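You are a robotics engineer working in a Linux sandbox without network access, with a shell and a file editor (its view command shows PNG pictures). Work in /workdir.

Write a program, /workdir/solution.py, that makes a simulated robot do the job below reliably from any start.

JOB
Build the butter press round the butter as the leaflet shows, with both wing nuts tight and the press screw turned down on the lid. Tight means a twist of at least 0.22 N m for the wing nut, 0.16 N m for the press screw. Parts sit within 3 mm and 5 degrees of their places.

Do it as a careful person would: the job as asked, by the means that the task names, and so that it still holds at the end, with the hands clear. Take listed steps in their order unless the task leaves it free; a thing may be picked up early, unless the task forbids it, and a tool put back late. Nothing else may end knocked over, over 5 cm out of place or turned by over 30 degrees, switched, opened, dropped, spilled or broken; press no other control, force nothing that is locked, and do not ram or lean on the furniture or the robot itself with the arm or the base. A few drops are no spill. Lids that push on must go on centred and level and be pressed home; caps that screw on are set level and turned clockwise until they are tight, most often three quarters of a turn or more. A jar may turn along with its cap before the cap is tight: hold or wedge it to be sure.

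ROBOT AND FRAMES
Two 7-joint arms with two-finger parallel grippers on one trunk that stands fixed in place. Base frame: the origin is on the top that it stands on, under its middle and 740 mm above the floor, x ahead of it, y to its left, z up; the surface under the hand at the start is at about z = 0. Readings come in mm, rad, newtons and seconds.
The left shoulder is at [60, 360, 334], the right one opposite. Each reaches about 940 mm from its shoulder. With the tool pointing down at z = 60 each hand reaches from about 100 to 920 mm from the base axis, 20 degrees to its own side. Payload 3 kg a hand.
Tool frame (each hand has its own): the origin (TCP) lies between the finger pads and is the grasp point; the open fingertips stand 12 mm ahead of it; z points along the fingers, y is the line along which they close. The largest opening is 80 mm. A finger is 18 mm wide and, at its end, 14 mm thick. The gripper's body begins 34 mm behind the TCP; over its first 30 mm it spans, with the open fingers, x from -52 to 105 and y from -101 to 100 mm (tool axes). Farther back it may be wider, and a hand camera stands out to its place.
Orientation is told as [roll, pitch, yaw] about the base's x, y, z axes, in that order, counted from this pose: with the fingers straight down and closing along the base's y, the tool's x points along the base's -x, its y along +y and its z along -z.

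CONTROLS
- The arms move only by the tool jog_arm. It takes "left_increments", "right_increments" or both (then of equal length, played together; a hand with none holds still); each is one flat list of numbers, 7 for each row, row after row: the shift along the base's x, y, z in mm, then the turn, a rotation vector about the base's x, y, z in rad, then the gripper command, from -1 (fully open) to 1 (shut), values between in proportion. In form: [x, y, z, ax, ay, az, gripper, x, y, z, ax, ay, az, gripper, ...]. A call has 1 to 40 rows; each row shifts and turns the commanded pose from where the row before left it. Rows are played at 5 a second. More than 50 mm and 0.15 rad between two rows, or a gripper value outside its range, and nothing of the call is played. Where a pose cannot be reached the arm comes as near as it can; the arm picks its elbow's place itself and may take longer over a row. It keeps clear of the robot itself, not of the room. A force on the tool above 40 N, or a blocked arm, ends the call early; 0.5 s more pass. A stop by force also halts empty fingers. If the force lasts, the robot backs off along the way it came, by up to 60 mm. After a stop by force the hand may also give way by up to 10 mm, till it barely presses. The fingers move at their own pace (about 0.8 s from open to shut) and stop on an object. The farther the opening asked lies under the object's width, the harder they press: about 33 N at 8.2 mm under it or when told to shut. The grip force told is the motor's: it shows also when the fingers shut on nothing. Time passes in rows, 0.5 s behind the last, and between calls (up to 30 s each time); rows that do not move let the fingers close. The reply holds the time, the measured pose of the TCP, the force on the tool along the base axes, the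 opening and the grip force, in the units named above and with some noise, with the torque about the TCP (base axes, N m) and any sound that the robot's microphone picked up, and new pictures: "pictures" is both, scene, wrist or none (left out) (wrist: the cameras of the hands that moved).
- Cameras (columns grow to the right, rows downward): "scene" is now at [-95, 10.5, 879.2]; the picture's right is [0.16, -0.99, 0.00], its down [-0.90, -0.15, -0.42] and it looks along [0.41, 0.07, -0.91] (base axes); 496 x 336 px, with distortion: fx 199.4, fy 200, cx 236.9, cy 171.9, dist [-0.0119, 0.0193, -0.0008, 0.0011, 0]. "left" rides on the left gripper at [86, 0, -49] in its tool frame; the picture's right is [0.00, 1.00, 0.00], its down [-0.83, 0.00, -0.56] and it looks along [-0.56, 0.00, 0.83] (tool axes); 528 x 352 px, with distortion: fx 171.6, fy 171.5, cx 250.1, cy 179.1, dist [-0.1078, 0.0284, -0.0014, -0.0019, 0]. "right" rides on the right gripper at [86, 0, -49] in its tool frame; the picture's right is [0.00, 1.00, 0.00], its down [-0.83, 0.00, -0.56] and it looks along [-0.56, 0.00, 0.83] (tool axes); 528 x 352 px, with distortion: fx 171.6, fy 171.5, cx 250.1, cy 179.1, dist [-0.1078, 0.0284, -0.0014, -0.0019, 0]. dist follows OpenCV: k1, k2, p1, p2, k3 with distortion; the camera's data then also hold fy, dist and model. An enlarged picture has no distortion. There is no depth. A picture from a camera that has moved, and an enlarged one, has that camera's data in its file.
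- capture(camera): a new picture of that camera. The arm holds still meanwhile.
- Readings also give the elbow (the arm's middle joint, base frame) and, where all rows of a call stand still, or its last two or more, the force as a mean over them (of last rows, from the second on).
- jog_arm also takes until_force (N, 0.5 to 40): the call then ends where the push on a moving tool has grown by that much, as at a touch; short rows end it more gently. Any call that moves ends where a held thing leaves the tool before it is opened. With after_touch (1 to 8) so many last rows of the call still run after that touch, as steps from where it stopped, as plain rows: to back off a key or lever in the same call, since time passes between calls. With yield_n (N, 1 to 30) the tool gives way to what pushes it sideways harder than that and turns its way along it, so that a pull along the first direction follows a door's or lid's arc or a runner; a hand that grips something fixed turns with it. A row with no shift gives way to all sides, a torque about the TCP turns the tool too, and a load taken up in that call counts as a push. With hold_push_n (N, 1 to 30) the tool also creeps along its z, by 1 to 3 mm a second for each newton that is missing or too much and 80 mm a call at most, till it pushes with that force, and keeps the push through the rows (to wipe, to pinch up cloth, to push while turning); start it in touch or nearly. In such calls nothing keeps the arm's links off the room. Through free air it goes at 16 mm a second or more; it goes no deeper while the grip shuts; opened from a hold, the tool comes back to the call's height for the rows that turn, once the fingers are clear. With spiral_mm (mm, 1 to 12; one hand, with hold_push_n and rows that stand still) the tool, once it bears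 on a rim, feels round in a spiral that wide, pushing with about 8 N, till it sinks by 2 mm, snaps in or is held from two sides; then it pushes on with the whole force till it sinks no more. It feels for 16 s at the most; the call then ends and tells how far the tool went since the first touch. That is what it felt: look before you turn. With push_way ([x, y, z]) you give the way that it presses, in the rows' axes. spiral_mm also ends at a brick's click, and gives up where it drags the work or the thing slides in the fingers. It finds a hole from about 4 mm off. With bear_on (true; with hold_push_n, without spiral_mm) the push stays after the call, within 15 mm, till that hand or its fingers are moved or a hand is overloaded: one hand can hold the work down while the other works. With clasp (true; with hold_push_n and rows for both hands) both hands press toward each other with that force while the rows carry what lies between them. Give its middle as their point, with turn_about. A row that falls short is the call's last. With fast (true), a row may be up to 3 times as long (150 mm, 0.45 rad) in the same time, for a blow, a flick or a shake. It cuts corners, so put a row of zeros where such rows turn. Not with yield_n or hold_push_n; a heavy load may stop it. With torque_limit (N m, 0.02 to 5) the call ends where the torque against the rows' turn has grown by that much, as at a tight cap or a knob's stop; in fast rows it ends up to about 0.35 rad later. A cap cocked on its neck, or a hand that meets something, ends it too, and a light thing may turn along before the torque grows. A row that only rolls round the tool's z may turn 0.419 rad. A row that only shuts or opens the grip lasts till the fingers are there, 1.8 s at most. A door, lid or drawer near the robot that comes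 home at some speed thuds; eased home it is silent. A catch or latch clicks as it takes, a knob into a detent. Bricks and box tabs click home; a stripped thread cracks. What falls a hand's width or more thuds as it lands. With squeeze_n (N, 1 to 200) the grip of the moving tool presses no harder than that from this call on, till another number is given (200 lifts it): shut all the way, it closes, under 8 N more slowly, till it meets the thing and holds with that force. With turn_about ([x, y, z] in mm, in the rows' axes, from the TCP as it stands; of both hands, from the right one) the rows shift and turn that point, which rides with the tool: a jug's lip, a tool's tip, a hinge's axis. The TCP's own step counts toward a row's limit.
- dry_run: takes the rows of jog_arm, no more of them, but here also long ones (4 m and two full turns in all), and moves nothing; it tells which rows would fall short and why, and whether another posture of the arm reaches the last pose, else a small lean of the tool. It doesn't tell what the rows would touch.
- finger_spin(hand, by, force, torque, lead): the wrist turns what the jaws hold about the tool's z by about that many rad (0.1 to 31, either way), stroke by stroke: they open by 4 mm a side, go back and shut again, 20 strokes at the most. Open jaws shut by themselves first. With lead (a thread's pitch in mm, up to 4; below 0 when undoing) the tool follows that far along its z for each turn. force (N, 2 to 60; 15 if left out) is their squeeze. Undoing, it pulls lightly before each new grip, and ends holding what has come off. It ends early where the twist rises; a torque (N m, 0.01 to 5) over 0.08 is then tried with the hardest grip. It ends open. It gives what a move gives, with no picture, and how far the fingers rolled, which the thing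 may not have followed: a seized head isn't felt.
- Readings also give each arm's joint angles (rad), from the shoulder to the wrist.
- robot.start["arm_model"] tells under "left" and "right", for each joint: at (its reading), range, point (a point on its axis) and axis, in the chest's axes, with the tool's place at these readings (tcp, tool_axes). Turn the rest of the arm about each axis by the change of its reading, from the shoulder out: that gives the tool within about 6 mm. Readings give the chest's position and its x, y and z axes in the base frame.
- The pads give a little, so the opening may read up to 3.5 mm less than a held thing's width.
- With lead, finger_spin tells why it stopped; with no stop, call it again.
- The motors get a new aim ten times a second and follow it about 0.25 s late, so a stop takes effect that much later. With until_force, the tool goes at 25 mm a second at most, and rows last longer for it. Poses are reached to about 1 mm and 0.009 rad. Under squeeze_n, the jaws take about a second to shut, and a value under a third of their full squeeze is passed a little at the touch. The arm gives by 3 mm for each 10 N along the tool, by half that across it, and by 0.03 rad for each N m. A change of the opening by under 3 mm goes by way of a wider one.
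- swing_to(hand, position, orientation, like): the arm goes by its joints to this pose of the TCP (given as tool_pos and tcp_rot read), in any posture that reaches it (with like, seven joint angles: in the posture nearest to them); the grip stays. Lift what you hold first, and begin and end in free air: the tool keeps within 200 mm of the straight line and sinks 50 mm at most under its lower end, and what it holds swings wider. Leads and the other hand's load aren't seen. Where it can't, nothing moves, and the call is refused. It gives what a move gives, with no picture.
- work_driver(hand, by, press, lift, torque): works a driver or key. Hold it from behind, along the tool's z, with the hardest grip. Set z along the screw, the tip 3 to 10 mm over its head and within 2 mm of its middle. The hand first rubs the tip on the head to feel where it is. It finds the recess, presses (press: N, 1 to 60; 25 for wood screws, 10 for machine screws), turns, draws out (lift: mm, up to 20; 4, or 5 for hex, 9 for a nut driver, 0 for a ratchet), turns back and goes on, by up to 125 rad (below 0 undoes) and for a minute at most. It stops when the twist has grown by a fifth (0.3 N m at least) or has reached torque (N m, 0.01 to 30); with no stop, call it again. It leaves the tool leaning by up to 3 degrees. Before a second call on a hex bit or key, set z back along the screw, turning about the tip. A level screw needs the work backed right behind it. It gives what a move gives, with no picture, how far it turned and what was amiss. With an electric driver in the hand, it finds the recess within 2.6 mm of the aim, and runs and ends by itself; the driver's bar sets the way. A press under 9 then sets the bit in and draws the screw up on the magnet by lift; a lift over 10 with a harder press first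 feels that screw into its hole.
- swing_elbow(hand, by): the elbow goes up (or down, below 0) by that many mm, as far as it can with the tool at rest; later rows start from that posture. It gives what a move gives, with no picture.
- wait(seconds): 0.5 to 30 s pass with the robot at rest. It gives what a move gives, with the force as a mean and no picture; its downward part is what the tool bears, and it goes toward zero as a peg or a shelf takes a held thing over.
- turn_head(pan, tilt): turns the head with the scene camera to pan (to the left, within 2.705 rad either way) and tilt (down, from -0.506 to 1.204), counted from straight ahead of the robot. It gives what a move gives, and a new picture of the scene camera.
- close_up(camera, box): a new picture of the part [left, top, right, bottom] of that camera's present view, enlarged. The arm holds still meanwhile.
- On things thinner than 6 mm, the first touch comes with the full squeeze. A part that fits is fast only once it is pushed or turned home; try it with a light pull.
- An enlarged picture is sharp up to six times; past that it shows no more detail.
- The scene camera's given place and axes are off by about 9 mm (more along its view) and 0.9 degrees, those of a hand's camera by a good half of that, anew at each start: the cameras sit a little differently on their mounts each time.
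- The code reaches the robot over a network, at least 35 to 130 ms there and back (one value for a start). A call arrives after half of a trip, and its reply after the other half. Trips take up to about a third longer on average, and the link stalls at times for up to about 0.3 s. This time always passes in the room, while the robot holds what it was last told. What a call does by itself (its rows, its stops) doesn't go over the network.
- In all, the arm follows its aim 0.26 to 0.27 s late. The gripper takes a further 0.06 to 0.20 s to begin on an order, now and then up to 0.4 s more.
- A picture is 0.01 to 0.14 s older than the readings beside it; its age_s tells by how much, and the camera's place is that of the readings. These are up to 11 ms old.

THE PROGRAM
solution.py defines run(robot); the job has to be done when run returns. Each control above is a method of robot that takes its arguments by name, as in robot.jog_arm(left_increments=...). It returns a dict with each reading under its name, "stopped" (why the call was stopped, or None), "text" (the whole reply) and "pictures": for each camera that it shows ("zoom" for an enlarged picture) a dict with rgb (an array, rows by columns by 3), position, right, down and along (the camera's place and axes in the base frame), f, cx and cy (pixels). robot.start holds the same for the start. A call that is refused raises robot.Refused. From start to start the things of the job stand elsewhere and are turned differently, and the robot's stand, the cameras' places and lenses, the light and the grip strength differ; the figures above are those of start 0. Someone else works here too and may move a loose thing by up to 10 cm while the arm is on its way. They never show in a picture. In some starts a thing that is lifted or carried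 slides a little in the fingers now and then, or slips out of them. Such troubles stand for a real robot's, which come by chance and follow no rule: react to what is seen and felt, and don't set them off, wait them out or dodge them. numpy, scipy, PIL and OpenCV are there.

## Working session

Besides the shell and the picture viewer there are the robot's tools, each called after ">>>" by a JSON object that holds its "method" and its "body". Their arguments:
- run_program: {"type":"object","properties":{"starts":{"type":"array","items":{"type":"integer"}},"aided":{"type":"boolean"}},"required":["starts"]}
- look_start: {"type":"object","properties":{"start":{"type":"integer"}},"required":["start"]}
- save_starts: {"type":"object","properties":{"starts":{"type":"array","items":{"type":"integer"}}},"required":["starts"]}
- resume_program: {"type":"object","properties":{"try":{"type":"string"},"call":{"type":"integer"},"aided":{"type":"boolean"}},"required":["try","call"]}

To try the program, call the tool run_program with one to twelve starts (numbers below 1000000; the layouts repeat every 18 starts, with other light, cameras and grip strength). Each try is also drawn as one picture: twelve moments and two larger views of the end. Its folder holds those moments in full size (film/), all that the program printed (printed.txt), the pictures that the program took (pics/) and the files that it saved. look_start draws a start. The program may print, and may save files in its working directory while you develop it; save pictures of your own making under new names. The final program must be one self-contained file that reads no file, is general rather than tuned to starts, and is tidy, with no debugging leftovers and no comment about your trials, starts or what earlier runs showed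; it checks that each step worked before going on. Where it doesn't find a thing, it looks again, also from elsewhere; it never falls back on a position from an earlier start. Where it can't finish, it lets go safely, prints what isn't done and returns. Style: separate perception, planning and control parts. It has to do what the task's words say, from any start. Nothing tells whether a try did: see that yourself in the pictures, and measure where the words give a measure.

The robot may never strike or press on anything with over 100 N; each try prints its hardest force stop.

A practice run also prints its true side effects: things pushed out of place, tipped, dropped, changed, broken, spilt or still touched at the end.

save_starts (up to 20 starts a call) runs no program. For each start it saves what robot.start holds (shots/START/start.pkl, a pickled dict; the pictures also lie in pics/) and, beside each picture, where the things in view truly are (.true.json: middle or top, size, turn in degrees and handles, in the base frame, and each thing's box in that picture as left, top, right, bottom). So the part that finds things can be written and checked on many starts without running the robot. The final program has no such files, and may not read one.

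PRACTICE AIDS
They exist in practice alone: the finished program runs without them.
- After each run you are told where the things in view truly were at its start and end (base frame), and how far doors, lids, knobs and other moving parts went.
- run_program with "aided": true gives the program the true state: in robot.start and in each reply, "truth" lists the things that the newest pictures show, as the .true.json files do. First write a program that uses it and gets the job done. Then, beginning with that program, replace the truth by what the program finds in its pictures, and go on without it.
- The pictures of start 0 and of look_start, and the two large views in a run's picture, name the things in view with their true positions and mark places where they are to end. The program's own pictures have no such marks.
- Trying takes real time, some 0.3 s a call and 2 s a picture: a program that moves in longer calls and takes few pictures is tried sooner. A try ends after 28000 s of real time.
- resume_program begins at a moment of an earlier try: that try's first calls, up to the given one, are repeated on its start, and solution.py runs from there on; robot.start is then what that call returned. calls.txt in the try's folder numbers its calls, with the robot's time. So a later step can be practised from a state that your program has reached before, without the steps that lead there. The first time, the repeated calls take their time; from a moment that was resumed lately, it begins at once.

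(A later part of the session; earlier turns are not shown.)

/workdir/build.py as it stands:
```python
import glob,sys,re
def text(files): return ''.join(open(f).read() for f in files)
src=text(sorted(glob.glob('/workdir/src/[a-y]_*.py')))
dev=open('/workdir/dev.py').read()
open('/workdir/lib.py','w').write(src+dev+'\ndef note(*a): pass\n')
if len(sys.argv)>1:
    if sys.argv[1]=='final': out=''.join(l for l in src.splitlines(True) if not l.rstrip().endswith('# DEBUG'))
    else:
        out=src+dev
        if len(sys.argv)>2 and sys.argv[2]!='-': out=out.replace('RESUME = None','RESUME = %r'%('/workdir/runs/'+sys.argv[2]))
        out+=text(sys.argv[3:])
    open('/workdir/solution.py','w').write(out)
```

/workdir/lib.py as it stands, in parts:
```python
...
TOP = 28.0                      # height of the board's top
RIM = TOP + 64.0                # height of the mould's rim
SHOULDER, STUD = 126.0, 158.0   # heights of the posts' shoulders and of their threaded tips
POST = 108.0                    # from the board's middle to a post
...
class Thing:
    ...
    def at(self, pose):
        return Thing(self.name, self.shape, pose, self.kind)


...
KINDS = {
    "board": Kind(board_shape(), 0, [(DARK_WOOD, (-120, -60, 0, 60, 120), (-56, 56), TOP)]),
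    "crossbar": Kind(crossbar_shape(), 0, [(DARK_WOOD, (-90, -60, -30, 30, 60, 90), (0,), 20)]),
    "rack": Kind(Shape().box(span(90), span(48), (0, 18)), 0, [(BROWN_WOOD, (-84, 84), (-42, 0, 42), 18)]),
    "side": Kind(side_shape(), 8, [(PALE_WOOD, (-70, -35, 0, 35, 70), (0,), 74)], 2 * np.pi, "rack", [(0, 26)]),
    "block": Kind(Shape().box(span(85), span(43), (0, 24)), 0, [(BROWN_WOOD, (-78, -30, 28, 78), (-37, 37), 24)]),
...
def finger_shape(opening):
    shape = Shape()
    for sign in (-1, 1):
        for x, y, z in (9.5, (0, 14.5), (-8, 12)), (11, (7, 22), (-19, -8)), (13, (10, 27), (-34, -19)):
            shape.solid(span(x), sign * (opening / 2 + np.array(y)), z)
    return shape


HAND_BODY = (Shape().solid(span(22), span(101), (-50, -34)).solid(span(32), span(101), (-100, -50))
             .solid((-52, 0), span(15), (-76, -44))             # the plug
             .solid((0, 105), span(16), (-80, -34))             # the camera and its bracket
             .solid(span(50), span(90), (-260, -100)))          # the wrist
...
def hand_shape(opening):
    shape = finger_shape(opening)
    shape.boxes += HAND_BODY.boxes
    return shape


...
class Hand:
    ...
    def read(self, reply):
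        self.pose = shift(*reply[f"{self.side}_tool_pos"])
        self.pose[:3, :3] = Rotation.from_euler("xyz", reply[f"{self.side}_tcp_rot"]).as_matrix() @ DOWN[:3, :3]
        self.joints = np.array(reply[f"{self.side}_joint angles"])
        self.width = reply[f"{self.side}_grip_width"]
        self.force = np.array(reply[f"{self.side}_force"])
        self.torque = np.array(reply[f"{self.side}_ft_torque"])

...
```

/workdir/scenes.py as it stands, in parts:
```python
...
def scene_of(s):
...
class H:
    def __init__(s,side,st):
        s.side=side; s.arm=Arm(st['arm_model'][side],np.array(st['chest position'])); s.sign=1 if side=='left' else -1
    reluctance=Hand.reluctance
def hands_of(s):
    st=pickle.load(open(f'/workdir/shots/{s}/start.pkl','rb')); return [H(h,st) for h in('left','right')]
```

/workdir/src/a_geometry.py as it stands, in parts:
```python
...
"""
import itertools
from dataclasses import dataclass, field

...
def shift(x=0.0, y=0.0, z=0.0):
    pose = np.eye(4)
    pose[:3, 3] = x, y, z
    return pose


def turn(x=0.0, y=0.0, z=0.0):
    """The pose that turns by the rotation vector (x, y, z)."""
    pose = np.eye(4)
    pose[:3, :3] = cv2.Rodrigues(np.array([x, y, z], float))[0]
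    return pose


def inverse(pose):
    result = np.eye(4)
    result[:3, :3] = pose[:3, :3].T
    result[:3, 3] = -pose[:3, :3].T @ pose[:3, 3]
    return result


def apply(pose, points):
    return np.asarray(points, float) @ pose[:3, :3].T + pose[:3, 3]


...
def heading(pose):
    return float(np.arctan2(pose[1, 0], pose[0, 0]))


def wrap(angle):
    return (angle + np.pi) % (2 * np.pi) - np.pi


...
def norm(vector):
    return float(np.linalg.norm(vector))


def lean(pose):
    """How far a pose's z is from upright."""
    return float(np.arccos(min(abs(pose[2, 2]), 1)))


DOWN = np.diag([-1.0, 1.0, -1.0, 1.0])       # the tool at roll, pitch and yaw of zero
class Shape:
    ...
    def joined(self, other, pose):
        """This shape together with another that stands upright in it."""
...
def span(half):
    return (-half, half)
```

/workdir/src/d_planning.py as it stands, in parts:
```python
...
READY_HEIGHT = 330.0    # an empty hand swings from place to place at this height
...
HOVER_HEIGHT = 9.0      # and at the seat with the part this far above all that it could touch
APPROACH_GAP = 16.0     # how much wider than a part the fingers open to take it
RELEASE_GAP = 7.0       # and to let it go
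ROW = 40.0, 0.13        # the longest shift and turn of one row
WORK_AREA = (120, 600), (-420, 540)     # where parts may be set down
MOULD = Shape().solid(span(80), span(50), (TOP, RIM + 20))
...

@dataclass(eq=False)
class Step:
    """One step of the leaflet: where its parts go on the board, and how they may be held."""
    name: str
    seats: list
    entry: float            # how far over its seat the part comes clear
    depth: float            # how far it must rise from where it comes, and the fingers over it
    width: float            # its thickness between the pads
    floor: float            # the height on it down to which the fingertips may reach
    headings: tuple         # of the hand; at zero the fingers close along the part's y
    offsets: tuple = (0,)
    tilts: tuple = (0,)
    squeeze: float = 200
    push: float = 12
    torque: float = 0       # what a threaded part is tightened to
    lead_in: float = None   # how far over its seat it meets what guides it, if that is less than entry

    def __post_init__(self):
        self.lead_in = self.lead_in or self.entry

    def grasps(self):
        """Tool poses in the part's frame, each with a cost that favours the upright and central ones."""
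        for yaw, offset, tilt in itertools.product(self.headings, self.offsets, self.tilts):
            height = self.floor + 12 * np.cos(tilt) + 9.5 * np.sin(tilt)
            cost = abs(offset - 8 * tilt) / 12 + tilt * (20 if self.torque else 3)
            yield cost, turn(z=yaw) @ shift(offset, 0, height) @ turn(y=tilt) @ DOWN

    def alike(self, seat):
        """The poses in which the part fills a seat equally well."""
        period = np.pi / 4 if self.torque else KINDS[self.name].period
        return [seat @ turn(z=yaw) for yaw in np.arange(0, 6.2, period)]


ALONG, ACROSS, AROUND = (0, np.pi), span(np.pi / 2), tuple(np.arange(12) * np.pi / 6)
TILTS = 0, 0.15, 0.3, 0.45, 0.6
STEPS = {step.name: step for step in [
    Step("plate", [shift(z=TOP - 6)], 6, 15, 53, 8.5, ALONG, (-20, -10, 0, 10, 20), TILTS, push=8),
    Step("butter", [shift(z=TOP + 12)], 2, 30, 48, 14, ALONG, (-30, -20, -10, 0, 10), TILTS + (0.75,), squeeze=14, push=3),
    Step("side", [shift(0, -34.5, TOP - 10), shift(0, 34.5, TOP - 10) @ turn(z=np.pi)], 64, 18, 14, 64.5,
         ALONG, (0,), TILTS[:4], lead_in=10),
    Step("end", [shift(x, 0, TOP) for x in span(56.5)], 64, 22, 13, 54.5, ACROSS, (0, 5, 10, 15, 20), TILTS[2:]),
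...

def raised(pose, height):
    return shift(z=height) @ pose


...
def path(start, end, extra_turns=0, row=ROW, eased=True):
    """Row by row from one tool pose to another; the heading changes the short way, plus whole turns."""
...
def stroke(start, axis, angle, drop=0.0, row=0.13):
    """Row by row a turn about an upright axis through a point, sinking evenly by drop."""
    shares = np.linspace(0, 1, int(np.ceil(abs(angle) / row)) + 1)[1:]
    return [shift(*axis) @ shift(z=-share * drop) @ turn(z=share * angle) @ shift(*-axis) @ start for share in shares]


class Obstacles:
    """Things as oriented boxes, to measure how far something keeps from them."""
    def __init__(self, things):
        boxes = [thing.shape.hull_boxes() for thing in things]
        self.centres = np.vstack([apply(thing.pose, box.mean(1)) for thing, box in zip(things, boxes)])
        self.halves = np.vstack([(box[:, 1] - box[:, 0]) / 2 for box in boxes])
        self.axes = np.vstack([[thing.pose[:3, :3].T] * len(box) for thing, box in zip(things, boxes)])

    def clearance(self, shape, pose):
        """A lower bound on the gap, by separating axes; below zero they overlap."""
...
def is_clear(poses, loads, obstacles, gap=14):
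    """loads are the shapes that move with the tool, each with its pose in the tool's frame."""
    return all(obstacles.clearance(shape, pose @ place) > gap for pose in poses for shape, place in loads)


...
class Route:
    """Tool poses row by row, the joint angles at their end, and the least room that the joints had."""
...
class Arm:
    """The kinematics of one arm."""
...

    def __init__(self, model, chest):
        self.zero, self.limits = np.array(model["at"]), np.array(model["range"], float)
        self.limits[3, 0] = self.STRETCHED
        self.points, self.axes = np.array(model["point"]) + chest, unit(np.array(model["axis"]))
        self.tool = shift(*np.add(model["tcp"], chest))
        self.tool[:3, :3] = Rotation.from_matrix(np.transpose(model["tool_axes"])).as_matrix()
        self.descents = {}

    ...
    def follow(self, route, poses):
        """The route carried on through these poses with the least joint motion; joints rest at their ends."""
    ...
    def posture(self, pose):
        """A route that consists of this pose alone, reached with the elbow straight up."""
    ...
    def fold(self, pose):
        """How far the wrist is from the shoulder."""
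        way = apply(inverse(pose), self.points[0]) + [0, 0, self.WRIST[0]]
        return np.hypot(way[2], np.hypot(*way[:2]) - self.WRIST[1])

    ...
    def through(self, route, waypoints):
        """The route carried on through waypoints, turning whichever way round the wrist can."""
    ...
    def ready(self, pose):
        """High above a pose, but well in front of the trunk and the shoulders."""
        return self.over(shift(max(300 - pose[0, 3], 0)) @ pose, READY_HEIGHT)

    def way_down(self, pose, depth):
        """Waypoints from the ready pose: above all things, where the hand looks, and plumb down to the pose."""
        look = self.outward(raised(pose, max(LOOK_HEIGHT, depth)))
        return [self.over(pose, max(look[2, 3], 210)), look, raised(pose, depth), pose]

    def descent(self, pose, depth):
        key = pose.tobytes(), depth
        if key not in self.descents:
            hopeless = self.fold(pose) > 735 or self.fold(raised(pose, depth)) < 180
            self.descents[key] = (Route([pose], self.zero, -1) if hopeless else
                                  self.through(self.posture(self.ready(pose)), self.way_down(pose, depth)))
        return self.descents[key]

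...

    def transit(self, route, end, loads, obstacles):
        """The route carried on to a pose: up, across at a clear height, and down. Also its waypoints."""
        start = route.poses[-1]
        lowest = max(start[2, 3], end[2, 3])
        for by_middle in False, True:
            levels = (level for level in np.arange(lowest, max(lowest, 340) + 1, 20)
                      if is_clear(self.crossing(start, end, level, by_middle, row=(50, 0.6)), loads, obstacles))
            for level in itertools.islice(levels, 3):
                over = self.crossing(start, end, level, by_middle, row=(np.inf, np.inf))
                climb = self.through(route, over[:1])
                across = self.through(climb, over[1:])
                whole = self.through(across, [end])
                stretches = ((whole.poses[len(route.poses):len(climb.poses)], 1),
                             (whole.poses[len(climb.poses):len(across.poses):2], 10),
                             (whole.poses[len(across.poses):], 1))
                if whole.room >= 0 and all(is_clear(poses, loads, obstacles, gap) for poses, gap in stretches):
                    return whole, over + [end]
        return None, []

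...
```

View /workdir/tmp/a.png

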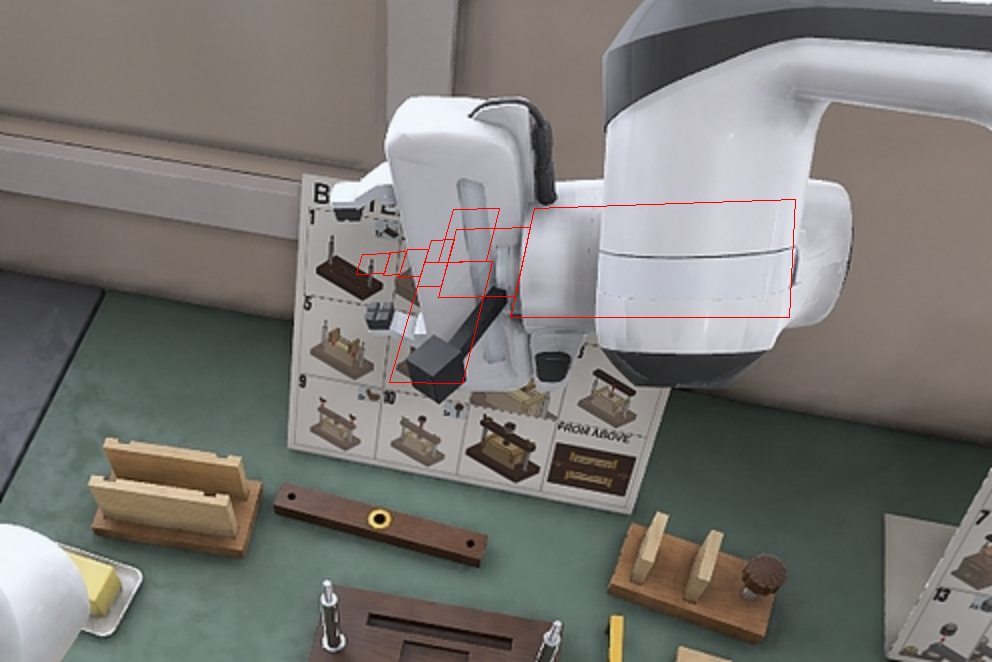

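```bash
cd /workdir && cp -r src tmp/src_old && python - <<'EOF'
p='/workdir/src/d_planning.py'; s=open(p).read()
a=s.index('@dataclass(eq=False)\nclass Step:'); b=s.index('def raised(')
s=s[:a]+'''@dataclass(eq=False)
class Grip:
    """A way to hold a part, or to press on it with the fingertips in order to slide it."""
    width: float            # its thickness between the pads
    floor: float            # the height on it down to which the fingertips may reach
    depth: float            # how far it must rise from where it stands, and the fingers over it
    headings: tuple         # of the hand; at zero the fingers close along the part's y
    offsets: tuple = (0,)
    tilts: tuple = (0,)
    squeeze: float = 200
    slides: bool = False

    def grasps(self):
        """Tool poses in the part's frame, each with a cost that favours the upright and central ones."""
        for yaw, offset, tilt in itertools.product(self.headings, self.offsets, self.tilts):
            height = self.floor + 12 * np.cos(tilt) + 9.5 * np.sin(tilt)
            yield abs(offset - 8 * tilt) / 12 + 3 * tilt, turn(z=yaw) @ shift(offset, 0, height) @ turn(y=tilt) @ DOWN


@dataclass(eq=False)
class Step:
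    """One step of the leaflet: where its parts go on the board, and how they are handled."""
    name: str
    seats: list
    entry: float            # how far over its seat the part comes clear
    grip: Grip
    aside: tuple = None     # the grips for moving it to a handier spot first
    push: float = 12
    lead_in: float = None   # how far over its seat it meets what guides it, if that is less than entry
    thread: float = 0       # how far over its seat a threaded part comes to rest when it is set on
    torque: float = 0       # and what it is tightened to

    def __post_init__(self):
        self.lead_in = self.lead_in or self.entry
        self.aside = (self.grip,) if self.aside is None else self.aside

    def goals(self, press, seats):
        """The poses in which the part fills one of the seats."""
        period = np.pi / 4 if self.thread else KINDS[self.name].period
        return [press.pose @ seat @ turn(z=yaw) for seat in seats for yaw in np.arange(0, 6.2, period)]


ALONG, ACROSS, AROUND = (0, np.pi), span(np.pi / 2), tuple(np.arange(12) * np.pi / 6)
TILTS = 0, 0.15, 0.3, 0.45, 0.6, 0.75
BAR_GRIP = Grip(34, 3, 22, ALONG, range(-90, 91, 15), (0, 0.25, 0.5))
STEPS = {step.name: step for step in [
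    Step("plate", [shift(z=TOP - 6)], 6, Grip(53, 8.5, 15, ALONG, (-20, -10, 0, 10, 20), TILTS[:5]), push=8,
         aside=(Grip(0, 18, 12, tuple(np.arange(24) * np.pi / 12), (0, 12), TILTS, slides=True),)),
    Step("butter", [shift(z=TOP + 12)], 2, Grip(48, 14, 30, ALONG, (-30, -20, -10, 0, 10), TILTS, squeeze=14),
         aside=(), push=3),
    Step("side", [shift(0, -34.5, TOP - 10), shift(0, 34.5, TOP - 10) @ turn(z=np.pi)], 64,
         Grip(14, 64.5, 18, ALONG, (0,), TILTS[:4]), lead_in=10),
    Step("end", [shift(x, 0, TOP) for x in span(56.5)], 64, Grip(13, 54.5, 22, ACROSS, (0, 5, 10, 15, 20), TILTS[2:5])),
    Step("clamp", [shift(x, 0, RIM - 29) for x in span(70.5)], 29,
         Grip(13, 29.8, 12, ACROSS, (15, 20, 25, 30, 35), TILTS[:5]),
         aside=(Grip(13, 28, 14, ACROSS, (-20, 0, 20), TILTS),)),
    Step("lid", [shift(z=RIM - 12)], 14, Grip(24, 16, 22, AROUND, (0,), TILTS[:4]), push=6,
         aside=(Grip(24, 16, 22, AROUND, (0,), TILTS),)),
    Step("crossbar", [shift(z=SHOULDER)], 32, BAR_GRIP, aside=(Grip(30, 20, 12, ACROSS, slides=True), BAR_GRIP)),
    Step("nut", [shift(x, 0, SHOULDER + 20) for x in span(POST)], 12, Grip(17, 1.5, 25, ALONG),
         aside=(Grip(17, 1.5, 25, ALONG, (0,), TILTS), Grip(41, 4, 22, ACROSS, (0,), TILTS)),
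         push=4, thread=7.5, torque=0.36),
    Step("screw", [shift(z=RIM + 22)], 36, Grip(40.5, 53, 22, AROUND[::3]), aside=(), push=4, thread=20, torque=0.27),
]}


'''+s[b:]
s=s.replace('''    def __init__(self, model, chest):''','''    def __init__(self, model, chest):''')
s=s.replace("shift(max(300 - pose[0, 3], 0)) @ pose, READY_HEIGHT)","shift(max(380 - pose[0, 3], 0)) @ pose, READY_HEIGHT)")
a=s.index('    def descent(self'); b=s.index('    def transit(')
s=s[:a]+'''    def spans(self, pose, depth, margin=0):
        """A quick test: whether the pose is neither too near the shoulder nor too far from it."""
        return self.fold(pose) < 735 - margin and self.fold(raised(pose, depth)) > 195 + margin

    def descent(self, pose, depth):
        key = (pose.round(3) + 0).tobytes(), depth
        if key not in self.descents:
            self.descents[key] = (self.through(self.posture(self.ready(pose)), self.way_down(pose, depth))
                                  if self.spans(pose, depth) else Route([pose], self.zero, -1))
        return self.descents[key]

    def reluctance(self, pose):
        """A cost that leaves each side of the table to its own arm, and keeps it from the other's foot."""
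        foreign = norm(pose[:2, 3] - self.points[0, :2] * [1, -1])
        return -pose[1, 3] / self.points[0, 1] + (max(270 - foreign, 0) / 30) ** 2 + 25 * (foreign < 175)

'''+s[b:]
a=s.index('@dataclass(eq=False)\nclass Plan:')
s=s[:a]+'''@dataclass(eq=False)
class Plan:
    """Which hand takes which part how, and to which pose."""
    cost: float
    hand: "Hand"
    part: Thing
    grip: Grip
    grasp: np.ndarray       # the tool in the part's frame
    goal: np.ndarray        # the part in the base frame
    step: Step = None       # None if the part only goes aside
    route: Route = None     # from the ready pose to the goal

    @property
    def hover(self):
        """How far over its goal the part is brought."""
        return HOVER_HEIGHT + (self.step.entry if self.step else 0)

    def loads(self, held):
        return [(hand_shape(self.grip.width), shift()), (self.part.shape, held)]


def crowding(tool, opening, obstacles):
    """What it costs that the hand comes near other things in this pose."""
    body = obstacles.clearance(HAND_BODY, tool)
    fingers = obstacles.clearance(finger_shape(opening), tool) if body > 2.5 else 0
    return np.inf if fingers < 0.3 else (max(13 - body, 0) / 4) ** 2 + max(1.5 - fingers, 0) / 2


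def plan_route(plan, obstacles):
    """The whole way of a plan from the ready pose to the part's goal, or None."""
    arm, grip, pick, place = plan.hand.arm, plan.grip, plan.part.pose @ plan.grasp, plan.goal @ plan.grasp
    route, arrival, loads = arm.descent(pick, grip.depth), arm.descent(place, plan.hover), plan.loads(inverse(plan.grasp))
    if arrival.room >= 0 and plan.step and plan.step.thread:
        arrival = arm.follow(arrival, stroke(place, plan.goal[:3, 3], -np.pi - 0.3, row=0.4))
    if min(route.room, arrival.room) < 0:
        return None
    if not is_clear(route.poses[::2], [(hand_shape(grip.width + APPROACH_GAP), shift())], obstacles, gap=-0.5):
        return None
    if grip.slides:
        way = path(pick, place, row=(12, 0.1), eased=False)
        clear = is_clear(way, loads[:1], obstacles, gap=6) and is_clear(way, loads[1:], obstacles, gap=2)
        route = arm.follow(route, way) if clear else None
    else:
        route = arm.through(route, [raised(pick, grip.depth)])
        route = arm.transit(route, raised(place, plan.hover), loads, obstacles)[0]
        route = route and arm.through(route, [place])
    return route if route and route.room >= 0 else None


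def plan_moves(grip, parts, goals, hands, scene, step=None, dearest=25):
    """Ways to bring one of the parts to one of the goals, which come with costs; the best first.

    The costly tests are put off till a plan is the cheapest one left.
    """
    def rate_goal(plan):
        return crowding(plan.goal @ plan.grasp, grip.width + RELEASE_GAP, obstacles[plan.part])

    def rate_route(plan):
        plan.route = plan_route(plan, obstacles[plan.part])
        if not plan.route:
            return np.inf
        return 4 * max(1 - plan.route.room / Arm.ROOM, 0) + max(len(plan.route.poses) - 70, 0) / 40

    queue, obstacles = [], {part: Obstacles([thing for thing in scene if thing is not part]) for part in parts}
    for part, hand, (cost, grasp) in itertools.product(parts, hands, grip.grasps()):
        pick = part.pose @ grasp
        if hand.arm.spans(pick, grip.depth):
            cost += hand.arm.reluctance(pick) + crowding(pick, grip.width + APPROACH_GAP, obstacles[part])
            for extra, goal in goals if cost < dearest else []:
                total = cost + extra + abs(wrap(heading(goal) - heading(part.pose))) / 6
                plan = Plan(total, hand, part, grip, grasp, goal, step)
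                queue.append((total, len(queue), plan, [rate_route, rate_goal]))
    heapq.heapify(queue)
    while queue and queue[0][0] < dearest:
        _, number, plan, tests = heapq.heappop(queue)
        if tests:
            plan.cost += tests.pop()(plan)
            heapq.heappush(queue, (plan.cost, number, plan, tests))
        else:
            yield plan


def plan_fittings(step, parts, goals, hands, scene, dearest):
    return plan_moves(step.grip, parts, [(0, goal) for goal in goals], hands, scene, step, dearest)


def handy_spots(step, part, hands, scene, slid, count=30):
    """Poses on the table, each with a cost, where the part stands free and a hand takes it with ease."""
    obstacles, grip, spots = Obstacles(scene), step.grip, []
    grasps = [grasp for _, grasp in sorted(grip.grasps(), key=lambda pair: pair[0])[:4]]
    (x, y), (low, high) = part.pose[:2, 3], np.array(WORK_AREA).T
    if slid:
        places = itertools.product(x + np.arange(-20, 21) * 6, y + np.arange(-6, 7) * 24, [0])
    else:
        places = itertools.product(*(np.arange(*ends, 24) for ends in WORK_AREA), np.array([0, -1, 1, -4, 4, 8]) * 0.2)
    for *place, yaw in places:
        pose = shift(*place) @ turn(z=heading(part.pose) + yaw)
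        corners = apply(pose, part.shape.corners())[:, :2]
        tools = [pose @ grasp for grasp in grasps if any(
            hand.arm.spans(pose @ grasp, grip.depth, 70) and hand.arm.reluctance(pose @ grasp) < 1 for hand in hands)]
        if tools and (corners > low).all() and (corners < high).all():
            gap = obstacles.clearance(part.shape, pose)
            if gap > 3:
                cost = min(crowding(tool, grip.width + APPROACH_GAP + 10, obstacles) for tool in tools)
                spots.append((cost + max(20 - gap, 0) / 6 + norm(np.subtract(place, (x, y))) / 100, pose))
    chosen = []
    for cost, pose in sorted(spots, key=lambda pair: pair[0]):
        if cost < 10 and len(chosen) < count and all(np.abs(pose - other).max() > 15 for _, other in chosen):
            chosen.append((cost, pose))
    return chosen


def plan_detours(step, part, goals, hands, scene, later=()):
    """Ways to move a part aside to where a hand can take it on to a goal, also with the later things about."""
    future = [thing for thing in scene if thing is not part] + list(later)
    spots = {slid: handy_spots(step, part, hands, future, slid) for slid in {grip.slides for grip in step.aside}}
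    plans = [plan_moves(grip, [part], spots[grip.slides], hands, scene, dearest=16) for grip in step.aside]
    served = {}
    for plan in heapq.merge(*plans, key=lambda plan: plan.cost):
        if id(plan.goal) not in served:
            moved = part.at(plan.goal)
            served[id(plan.goal)] = next(plan_fittings(step, [moved], goals, hands, future + [moved], EASY), None)
        if served[id(plan.goal)]:
            yield plan
'''
s=s.replace('''ROW = 40.0, 0.13 ''','''EASY, FAIR, DESPERATE = 6, 12, 25       # costs of plans
ROW = 40.0, 0.13 ''')
s=s.replace("WORK_AREA = (120, 600), (-420, 540)","WORK_AREA = (100, 600), (-420, 540)")
open(p,'w').write(s)
p='/workdir/src/a_geometry.py'; s=open(p).read()
s=s.replace("import itertools\n","import heapq\nimport itertools\n")
open(p,'w').write(s)
EOF
sed -i 's/^    reluctance=Hand.reluctance//' scenes.py
cat > t2.py <<'EOF'
from scenes import *
import sys
np.set_printoptions(precision=0,suppress=True,linewidth=200)
def show(tag,p,t0):
    print(f'  {tag} {p.part.name} {p.part.pose[:2,3]}->{p.goal[:2,3]} {p.hand.side[0]} c{p.cost:.1f} off{np.hypot(*p.grasp[:2,3]):.0f} tilt{lean(p.grasp):.2f} w{p.grip.width} room{p.route.room:.2f} n{len(p.route.poses)} {time.time()-t0:.0f}s',flush=True)
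for s in map(int,sys.argv[1:]):
    scene=scene_of(s); hands=hands_of(s); B=scene[0]; print('start',s); T0=time.time()
    for n,step in STEPS.items():
        if n=='butter':
            bs=STEPS['crossbar']; bar=[t for t in scene if t.name=='crossbar'][0]; goals=bs.goals(B,bs.seats); later=[Thing('mould',MOULD,B.pose)]
            for _ in range(3):
                t0=time.time()
                if next(plan_fittings(bs,[bar],goals,hands,scene+later,EASY),None): break
                p=next(plan_detours(bs,bar,goals,hands,scene,later),None) or (None if _ else next(plan_detours(bs,bar,goals,hands,scene),None))
                if not p: print('  NO PARK'); break
                show('slide' if p.grip.slides else 'CARRY',p,t0); bar.pose=p.goal
        seats=list(step.seats); tries=0
        while seats:
            t0=time.time(); parts=[t for t in scene if t.name==n]; goals=step.goals(B,seats)
            p=next(plan_fittings(step,parts,goals,hands,scene,FAIR),None)
            if not p and tries<3:
                tries+=1
                q=next((q for x in parts for q in plan_detours(step,x,goals,hands,scene)),None)
                if q: show('slide' if q.grip.slides else 'CARRY',q,t0); q.part.pose=q.goal; continue
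            p=p or next(plan_fittings(step,parts,goals,hands,scene,DESPERATE),None)
            if not p: print('  NONE',n,[t.pose[:2,3] for t in parts],int(time.time()-t0)); part,goal=parts[0],goals[0]
            else:
                part,goal=p.part,p.goal
                if p.cost>6 or time.time()-t0>8 or (p.hand.sign*p.part.pose[1,3]<-130): show('fit',p,t0)
            scene.remove(part); B.shape=B.shape.joined(part.shape,inverse(B.pose)@goal)
            seats.pop(int(np.argmin([norm((B.pose@x-goal)[:3,3]) for x in seats])))
    print('  total',int(time.time()-T0))
EOF
python build.py && export OMP_NUM_THREADS=1 && (timeout 560 python t2.py 0 1 2 3 4 5 6 7 8 > tmp/o1.txt 2>&1 & timeout 560 python t2.py 9 10 11 12 13 14 15 16 17 > tmp/o2.txt 2>&1; wait); cat tmp/o1.txt tmp/o2.txt
```

```text
start 0
  fit plate [258. 298.]->[291.  64.] r c7.2 off10 tilt0.15 w53 room0.51 n42 1s
  slide crossbar [463.  74.]->[439.   2.] l c6.1 off0 tilt0.00 w30 room0.70 n22 8s
  fit butter [237. 472.]->[291.  64.] l c8.5 off0 tilt0.45 w48 room0.00 n55 2s
  fit end [ 471. -159.]->[301. 120.] l c3.6 off15 tilt0.60 w13 room1.00 n56 1s
  fit clamp [ 169. -180.]->[303. 133.] l c7.5 off15 tilt0.60 w13 room0.87 n47 0s
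  fit nut [ 272. -255.]->[272. -42.] l c2.0 off0 tilt0.00 w17 room0.93 n35 0s
  CARRY nut [ 167. -255.]->[ 268. -204.] r c3.2 off0 tilt0.75 w41 room0.13 n29 14s
  fit nut [ 268. -204.]->[310. 170.] l c1.0 off0 tilt0.00 w17 room0.09 n41 1s
  total 32
start 1
  fit plate [327. 257.]->[292.  46.] r c2.2 off10 tilt0.15 w53 room0.81 n40 3s
  slide crossbar [496.  72.]->[448. 144.] l c0.7 off0 tilt0.00 w30 room0.79 n23 11s
  fit clamp [ 280. -141.]->[302. -24.] l c5.1 off35 tilt0.60 w13 room0.87 n34 0s
  fit nut [ 148. -194.]->[307. -61.] l c8.2 off0 tilt0.00 w17 room0.97 n46 1s
  total 20
start 2
  fit plate [270. 290.]->[278.  52.] r c5.0 off10 tilt0.15 w53 room0.60 n42 0s
  NONE butter [array([241., 462.])] 0
  fit end [ 470. -197.]->[279.  -4.] l c3.3 off15 tilt0.60 w13 room0.64 n37 2s
  fit end [ 495. -252.]->[277. 108.] l c3.9 off15 tilt0.60 w13 room0.76 n54 2s
  fit nut [ 186. -235.]->[280. -56.] l c10.3 off0 tilt0.00 w17 room1.02 n37 2s
  CARRY nut [ 328. -360.]->[ 340. -324.] r c-0.1 off0 tilt0.15 w17 room0.15 n23 18s
  total 30
start 3
  slide crossbar [493.  60.]->[445.  36.] l c3.5 off0 tilt0.00 w30 room0.84 n20 18s
  CARRY crossbar [445.  36.]->[148. 108.] r c6.3 off0 tilt0.00 w34 room0.82 n42 11s
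  fit end [ 448. -216.]->[320.  28.] l c3.3 off15 tilt0.60 w13 room0.52 n37 1s
  fit nut [ 249. -316.]->[326. 192.] l c7.4 off0 tilt0.00 w17 room0.10 n47 1s
  CARRY nut [ 196. -260.]->[ 268. -204.] r c3.5 off0 tilt0.75 w41 room0.09 n26 12s
  fit nut [ 268. -204.]->[318. -24.] l c0.9 off0 tilt0.00 w17 room1.03 n42 0s
  total 48
start 4
  slide plate [203. 275.]->[167. 131.] l c3.5 off12 tilt0.75 w0 room0.14 n31 5s
  slide crossbar [469.  56.]->[451.  80.] l c4.4 off0 tilt0.00 w30 room0.78 n18 17s
  CARRY crossbar [451.  80.]->[316. 276.] r c4.4 off0 tilt0.00 w34 room0.84 n40 10s
  fit end [ 479. -192.]->[303.  -2.] l c3.3 off15 tilt0.60 w13 room0.56 n34 1s
  fit clamp [ 209. -150.]->[300. -15.] l c4.2 off15 tilt0.60 w13 room0.61 n55 0s
  fit crossbar [316. 276.]->[317.  53.] r c1.0 off0 tilt0.00 w34 room0.85 n41 2s
  fit nut [ 229. -249.]->[343. 158.] l c6.0 off0 tilt0.00 w17 room0.30 n44 1s
  fit nut [ 181. -220.]->[291. -52.] l c8.8 off0 tilt0.00 w17 room1.03 n42 0s
  total 47
start 5
  slide crossbar [462.  98.]->[450. 146.] l c3.5 off0 tilt0.00 w30 room0.79 n20 11s
  fit lid [ 325. -303.]->[309.  49.] l c0.8 off0 tilt0.00 w24 room0.60 n42 1s
  fit crossbar [450. 146.]->[309.  49.] r c2.9 off0 tilt0.25 w34 room0.90 n32 0s
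  fit nut [ 201. -203.]->[337. -55.] l c4.4 off0 tilt0.00 w17 room1.01 n36 0s
  NONE nut [array([ 215., -337.])] 11
  total 32
start 6
  fit plate [275. 315.]->[309.  47.] r c5.7 off10 tilt0.15 w53 room0.26 n69 3s
  slide crossbar [462.  57.]->[438.  33.] l c2.5 off0 tilt0.00 w30 room0.87 n18 19s
  CARRY crossbar [438.  33.]->[316. 276.] l c7.6 off0 tilt0.25 w34 room0.15 n50 14s
  fit end [ 444. -204.]->[322. 102.] l c3.8 off15 tilt0.60 w13 room0.94 n58 1s
  fit clamp [ 250. -164.]->[293. -22.] l c3.6 off15 tilt0.60 w13 room0.65 n35 0s
  fit clamp [ 273. -125.]->[325. 116.] l c11.2 off35 tilt0.60 w13 room0.94 n81 1s
  fit nut [ 140. -168.]->[285. -58.] l c5.0 off0 tilt0.00 w17 room0.92 n45 1s
  total 47
start 7
  slide plate [157. 219.]->[187. 147.] l c2.6 off12 tilt0.60 w0 room0.13 n27 5s
  fit plate [187. 147.]->[338.  33.] r c2.5 off10 tilt0.15 w53 room0.34 n62 1s
  NO PARK
  NONE butter [array([230., 475.])] 1
  fit clamp [ 223. -140.]->[338. -38.] l c4.6 off35 tilt0.30 w13 room0.91 n38 0s
  NONE crossbar [array([475.,  35.])] 9
  fit nut [ 145. -147.]->[338. 141.] l c2.4 off0 tilt0.00 w17 room0.34 n44 1s
  NONE nut [array([ 245., -358.])] 13
  total 56
start 8
  fit plate [160. 188.]->[328.  73.] r c8.0 off20 tilt0.00 w53 room0.05 n69 1s
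  CARRY crossbar [476.  -2.]->[148.  84.] r c15.0 off75 tilt0.25 w34 room1.03 n44 8s
  fit nut [ 244. -320.]->[336. 181.] l c8.4 off0 tilt0.00 w17 room0.19 n47 0s
  CARRY nut [ 144. -248.]->[ 268. -204.] r c4.6 off0 tilt0.75 w41 room0.07 n32 11s
  fit nut [ 268. -204.]->[320. -35.] l c0.7 off0 tilt0.00 w17 room1.04 n33 0s
  total 28
start 9
  fit plate [269. 327.]->[328.  64.] r c5.7 off20 tilt0.00 w53 room0.37 n43 0s
  slide crossbar [477.  -3.]->[453. 141.] r c2.8 off0 tilt0.00 w30 room0.61 n28 18s
  slide crossbar [453. 141.]->[447. 165.] l c3.5 off0 tilt0.00 w30 room0.77 n18 11s
  fit nut [ 276. -277.]->[317. 171.] l c2.6 off0 tilt0.00 w17 room0.12 n44 1s
  fit nut [ 217. -234.]->[339. -43.] l c6.1 off0 tilt0.00 w17 room1.01 n41 0s
  total 44
start 10
  fit plate [155. 179.]->[315.  60.] r c7.5 off0 tilt0.30 w53 room1.08 n44 1s
  slide crossbar [473.   9.]->[449.   9.] l c0.2 off0 tilt0.00 w30 room0.87 n17 17s
  CARRY crossbar [449.   9.]->[148. 108.] r c3.8 off0 tilt0.00 w34 room0.82 n43 11s
  fit end [ 461. -193.]->[307.   4.] l c3.2 off15 tilt0.60 w13 room0.57 n36 1s
  fit clamp [ 224. -131.]->[305. -10.] l c3.7 off20 tilt0.45 w13 room0.63 n36 0s
  fit lid [ 336. -286.]->[315.  60.] l c0.8 off0 tilt0.00 w24 room0.57 n42 5s
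  fit nut [ 234. -273.]->[330. 167.] l c7.5 off0 tilt0.00 w17 room0.20 n45 1s
  CARRY nut [ 187. -265.]->[ 292. -228.] r c3.1 off0 tilt0.75 w41 room0.14 n26 12s
  fit nut [ 292. -228.]->[300. -47.] l c0.7 off0 tilt0.00 w17 room0.97 n33 0s
  total 53
start 11
  slide plate [162. 231.]->[162. 135.] l c3.1 off0 tilt0.75 w0 room0.14 n28 4s
  fit plate [162. 135.]->[312.  38.] r c2.5 off10 tilt0.15 w53 room0.15 n65 1s
  slide crossbar [464. 110.]->[440. 110.] l c-0.1 off0 tilt0.00 w30 room0.81 n17 19s
  NONE butter [array([245., 459.])] 0
  fit end [ 461. -213.]->[310.  94.] l c3.3 off15 tilt0.60 w13 room0.24 n35 0s
  fit clamp [ 277. -131.]->[314. -32.] l c3.5 off15 tilt0.60 w13 room0.89 n33 0s
  fit nut [ 271. -340.]->[308. 146.] l c4.8 off0 tilt0.00 w17 room0.18 n46 0s
  CARRY nut [ 211. -275.]->[ 292. -252.] r c2.8 off0 tilt0.75 w41 room0.16 n25 13s
  fit nut [ 292. -252.]->[316. -70.] l c1.1 off0 tilt0.00 w17 room0.92 n38 0s
  total 47
start 12
  fit plate [215. 288.]->[271.  67.] r c12.3 off20 tilt0.00 w53 room0.87 n52 2s
  NONE butter [array([239., 474.])] 1
  fit lid [ 319. -257.]->[271.  67.] l c0.8 off0 tilt0.00 w24 room0.37 n41 3s
  CARRY nut [ 157. -242.]->[ 268. -204.] r c5.6 off0 tilt0.75 w41 room0.04 n29 13s
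  fit nut [ 268. -204.]->[245. -38.] l c0.8 off0 tilt0.00 w17 room0.87 n34 0s
  CARRY nut [ 340. -354.]->[ 340. -300.] r c0.2 off0 tilt0.15 w41 room0.14 n28 14s
  total 40
start 13
  fit plate [162. 211.]->[342.  79.] r c9.1 off20 tilt0.00 w53 room0.15 n67 0s
  NO PARK
  fit butter [275. 442.]->[342.  79.] r c5.6 off10 tilt0.45 w48 room0.15 n73 1s
  NONE crossbar [array([492.,  35.])] 10
  fit nut [ 260. -325.]->[346. 187.] l c6.1 off0 tilt0.00 w17 room0.22 n47 1s
  fit nut [ 203. -238.]->[338. -29.] l c8.2 off0 tilt0.00 w17 room1.01 n38 0s
  total 36
start 14
  NONE plate [array([179., 279.])] 1
  slide crossbar [470. -11.]->[422. 133.] r c1.5 off0 tilt0.00 w30 room0.71 n28 20s
  fit end [ 463. -210.]->[319.  -3.] l c3.3 off15 tilt0.60 w13 room0.93 n36 0s
  fit clamp [ 298. -132.]->[324. -17.] r c8.4 off35 tilt0.60 w13 room0.16 n35 0s
  fit nut [ 196. -140.]->[336. -52.] l c0.7 off0 tilt0.00 w17 room0.89 n37 1s
  CARRY nut [ 167. -223.]->[ 148. -108.] r c3.3 off0 tilt0.60 w41 room0.09 n29 13s
  total 47
start 15
  NONE plate [array([193., 299.])] 1
  NONE butter [array([298., 456.])] 0
  fit nut [ 259. -333.]->[298. -63.] l c6.4 off0 tilt0.00 w17 room0.68 n37 0s
  NONE nut [array([ 150., -245.])] 10
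  total 17
start 16
  fit plate [242. 287.]->[283.  49.] r c8.1 off20 tilt0.00 w53 room0.13 n64 3s
  slide crossbar [456.  20.]->[432.  92.] l c8.7 off0 tilt0.00 w30 room0.81 n22 9s
  fit end [ 469. -199.]->[307.  -2.] l c3.3 off15 tilt0.60 w13 room0.97 n36 2s
  fit clamp [ 263. -136.]->[313. -15.] l c3.5 off15 tilt0.60 w13 room0.99 n37 0s
  fit nut [ 246. -256.]->[329. -49.] l c4.5 off0 tilt0.00 w17 room0.95 n38 1s
  NONE nut [array([ 156., -231.])] 12
  total 36
start 17
  NONE plate [array([194., 291.])] 1
  NO PARK
  fit end [ 460. -179.]->[334. 146.] l c3.7 off15 tilt0.60 w13 room1.03 n56 1s
  fit clamp [ 184. -178.]->[334.  18.] l c6.3 off15 tilt0.60 w13 room0.89 n42 2s
  NONE crossbar [array([442., 110.])] 9
  CARRY nut [ 188. -257.]->[ 292. -252.] r c3.1 off0 tilt0.75 w17 room0.14 n26 13s
  fit nut [ 292. -252.]->[334. 197.] l c1.1 off0 tilt0.00 w17 room0.13 n43 0s
  CARRY nut [ 222. -329.]->[ 292. -252.] r c4.2 off0 tilt0.75 w41 room0.15 n32 11s
  fit nut [ 292. -252.]->[334. -19.] l c1.1 off0 tilt0.00 w17 room0.92 n35 0s
  total 67
```

```bash
cd /workdir && cat > t4.py <<'EOF'
from scenes import *
import sys
np.set_printoptions(precision=0,suppress=True,linewidth=200)
n=sys.argv[1]; step=STEPS[n]; G=step.grip
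for s in map(int,sys.argv[2:]):
    sc=scene_of(s); hs=hands_of(s); B=sc[0]
    for part in [t for t in sc if t.name==n]:
      O=Obstacles([t for t in sc if t is not part and t.name!='plate']); print(s,part.pose[:2,3],int(np.degrees(heading(part.pose))))
      for h in hs:
        for yaw in ALONG:
            out=[]
            for tilt in (0,.3,.45,.6,.75,.9):
                g=turn(z=yaw)@shift(0,0,G.floor+14)@turn(y=tilt)@DOWN; p=part.pose@g
                r=h.arm.descent(p,G.depth)
                seat=max(O.clearance(HAND_BODY,x@g) for x in step.goals(B,step.seats))
                out.append('%3.0f %5.2f q7%4.1f b%3.0f s%3.0f'%(h.arm.fold(raised(p,G.depth)),r.room,r.joints[6],O.clearance(HAND_BODY,p),seat) if r.room>=0 else '%3.0f --   '%(h.arm.fold(raised(p,G.depth))))
            print('  ',h.side[0],int(yaw),'|'.join(out))
EOF
OMP_NUM_THREADS=1 python t4.py butter 2 7 11 12 15
```

```text
2 [241. 462.] -66
   l 0 135 --   |139 --   |148 --   |162 --   |180 --   |202  0.13 q7 0.1 b  8 s-44
   l 3 135 --   |148 --   |162 --   |179 --   |201  0.09 q7-0.0 b 17 s-35|225  0.22 q7-0.1 b  8 s-44
   r 0 756 --   |713 --   |696 --   |683 --   |673 --   |667 --   
   r 3 756 --   |809 --   |836 --   |864 --   |892 --   |919 --   
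7 [230. 475.] -98
   l 0 133 --   |116 --   |115 --   |116 --   |120 --   |129 --   
   l 3 133 --   |173 --   |200 --   |229  0.13 q7-0.0 b 27 s-15|258  0.22 q7-0.0 b 17 s-35|289  0.40 q7-0.0 b  8 s-44
   r 0 767 --   |713 --   |692 --   |678  0.11 q7-3.3 b  4 s-15|669  0.05 q7-3.4 b  4 s-35|667  0.00 q7-3.5 b  4 s-44
   r 3 767 --   |831 --   |865 --   |899 --   |933 --   |964 --   
11 [245. 459.] -77
   l 0 137 --   |134 --   |139 --   |149 --   |163 --   |182 --   
   l 3 137 --   |158 --   |175 --   |197  0.02 q7 0.0 b 27 s-15|220  0.17 q7-0.0 b 17 s-35|246  0.20 q7-0.1 b  8 s-44
   r 0 754 --   |706 --   |687 --   |673 --   |663 --   |658 --   
   r 3 754 --   |813 --   |844 --   |874 --   |905 --   |934 --   
12 [239. 474.] -73
   l 0 139 --   |136 --   |141 --   |150 --   |165 --   |183 --   
   l 3 139 --   |160 --   |178 --   |199  0.04 q7 0.0 b 27 s-15|223  0.19 q7-0.0 b 17 s-35|249  0.20 q7-0.1 b  8 s-44
   r 0 768 --   |720 --   |702 --   |688 --   |678 --   |672 --   
   r 3 768 --   |824 --   |854 --   |884 --   |914 --   |942 --   
15 [298. 456.] -96
   l 0 180 --   |165 --   |164 --   |167 --   |174 --   |185 --   
   l 3 180 --   |212  0.08 q7 0.1 b-11 s 10|233  0.17 q7 0.1 b-11 s  4|257  0.24 q7 0.1 b -8 s-15|283  0.40 q7 0.1 b -3 s-35|310  0.56 q7 0.0 b  3 s-44
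   r 0 765 --   |711 --   |691  0.00 q7-3.4 b-11 s  4|676  0.06 q7-3.5 b-10 s-15|668  0.00 q7-3.6 b -9 s-35|665  0.00 q7-3.6 b -8 s-44
   r 3 765 --   |828 --   |862 --   |895 --   |928 --   |960 --   
```

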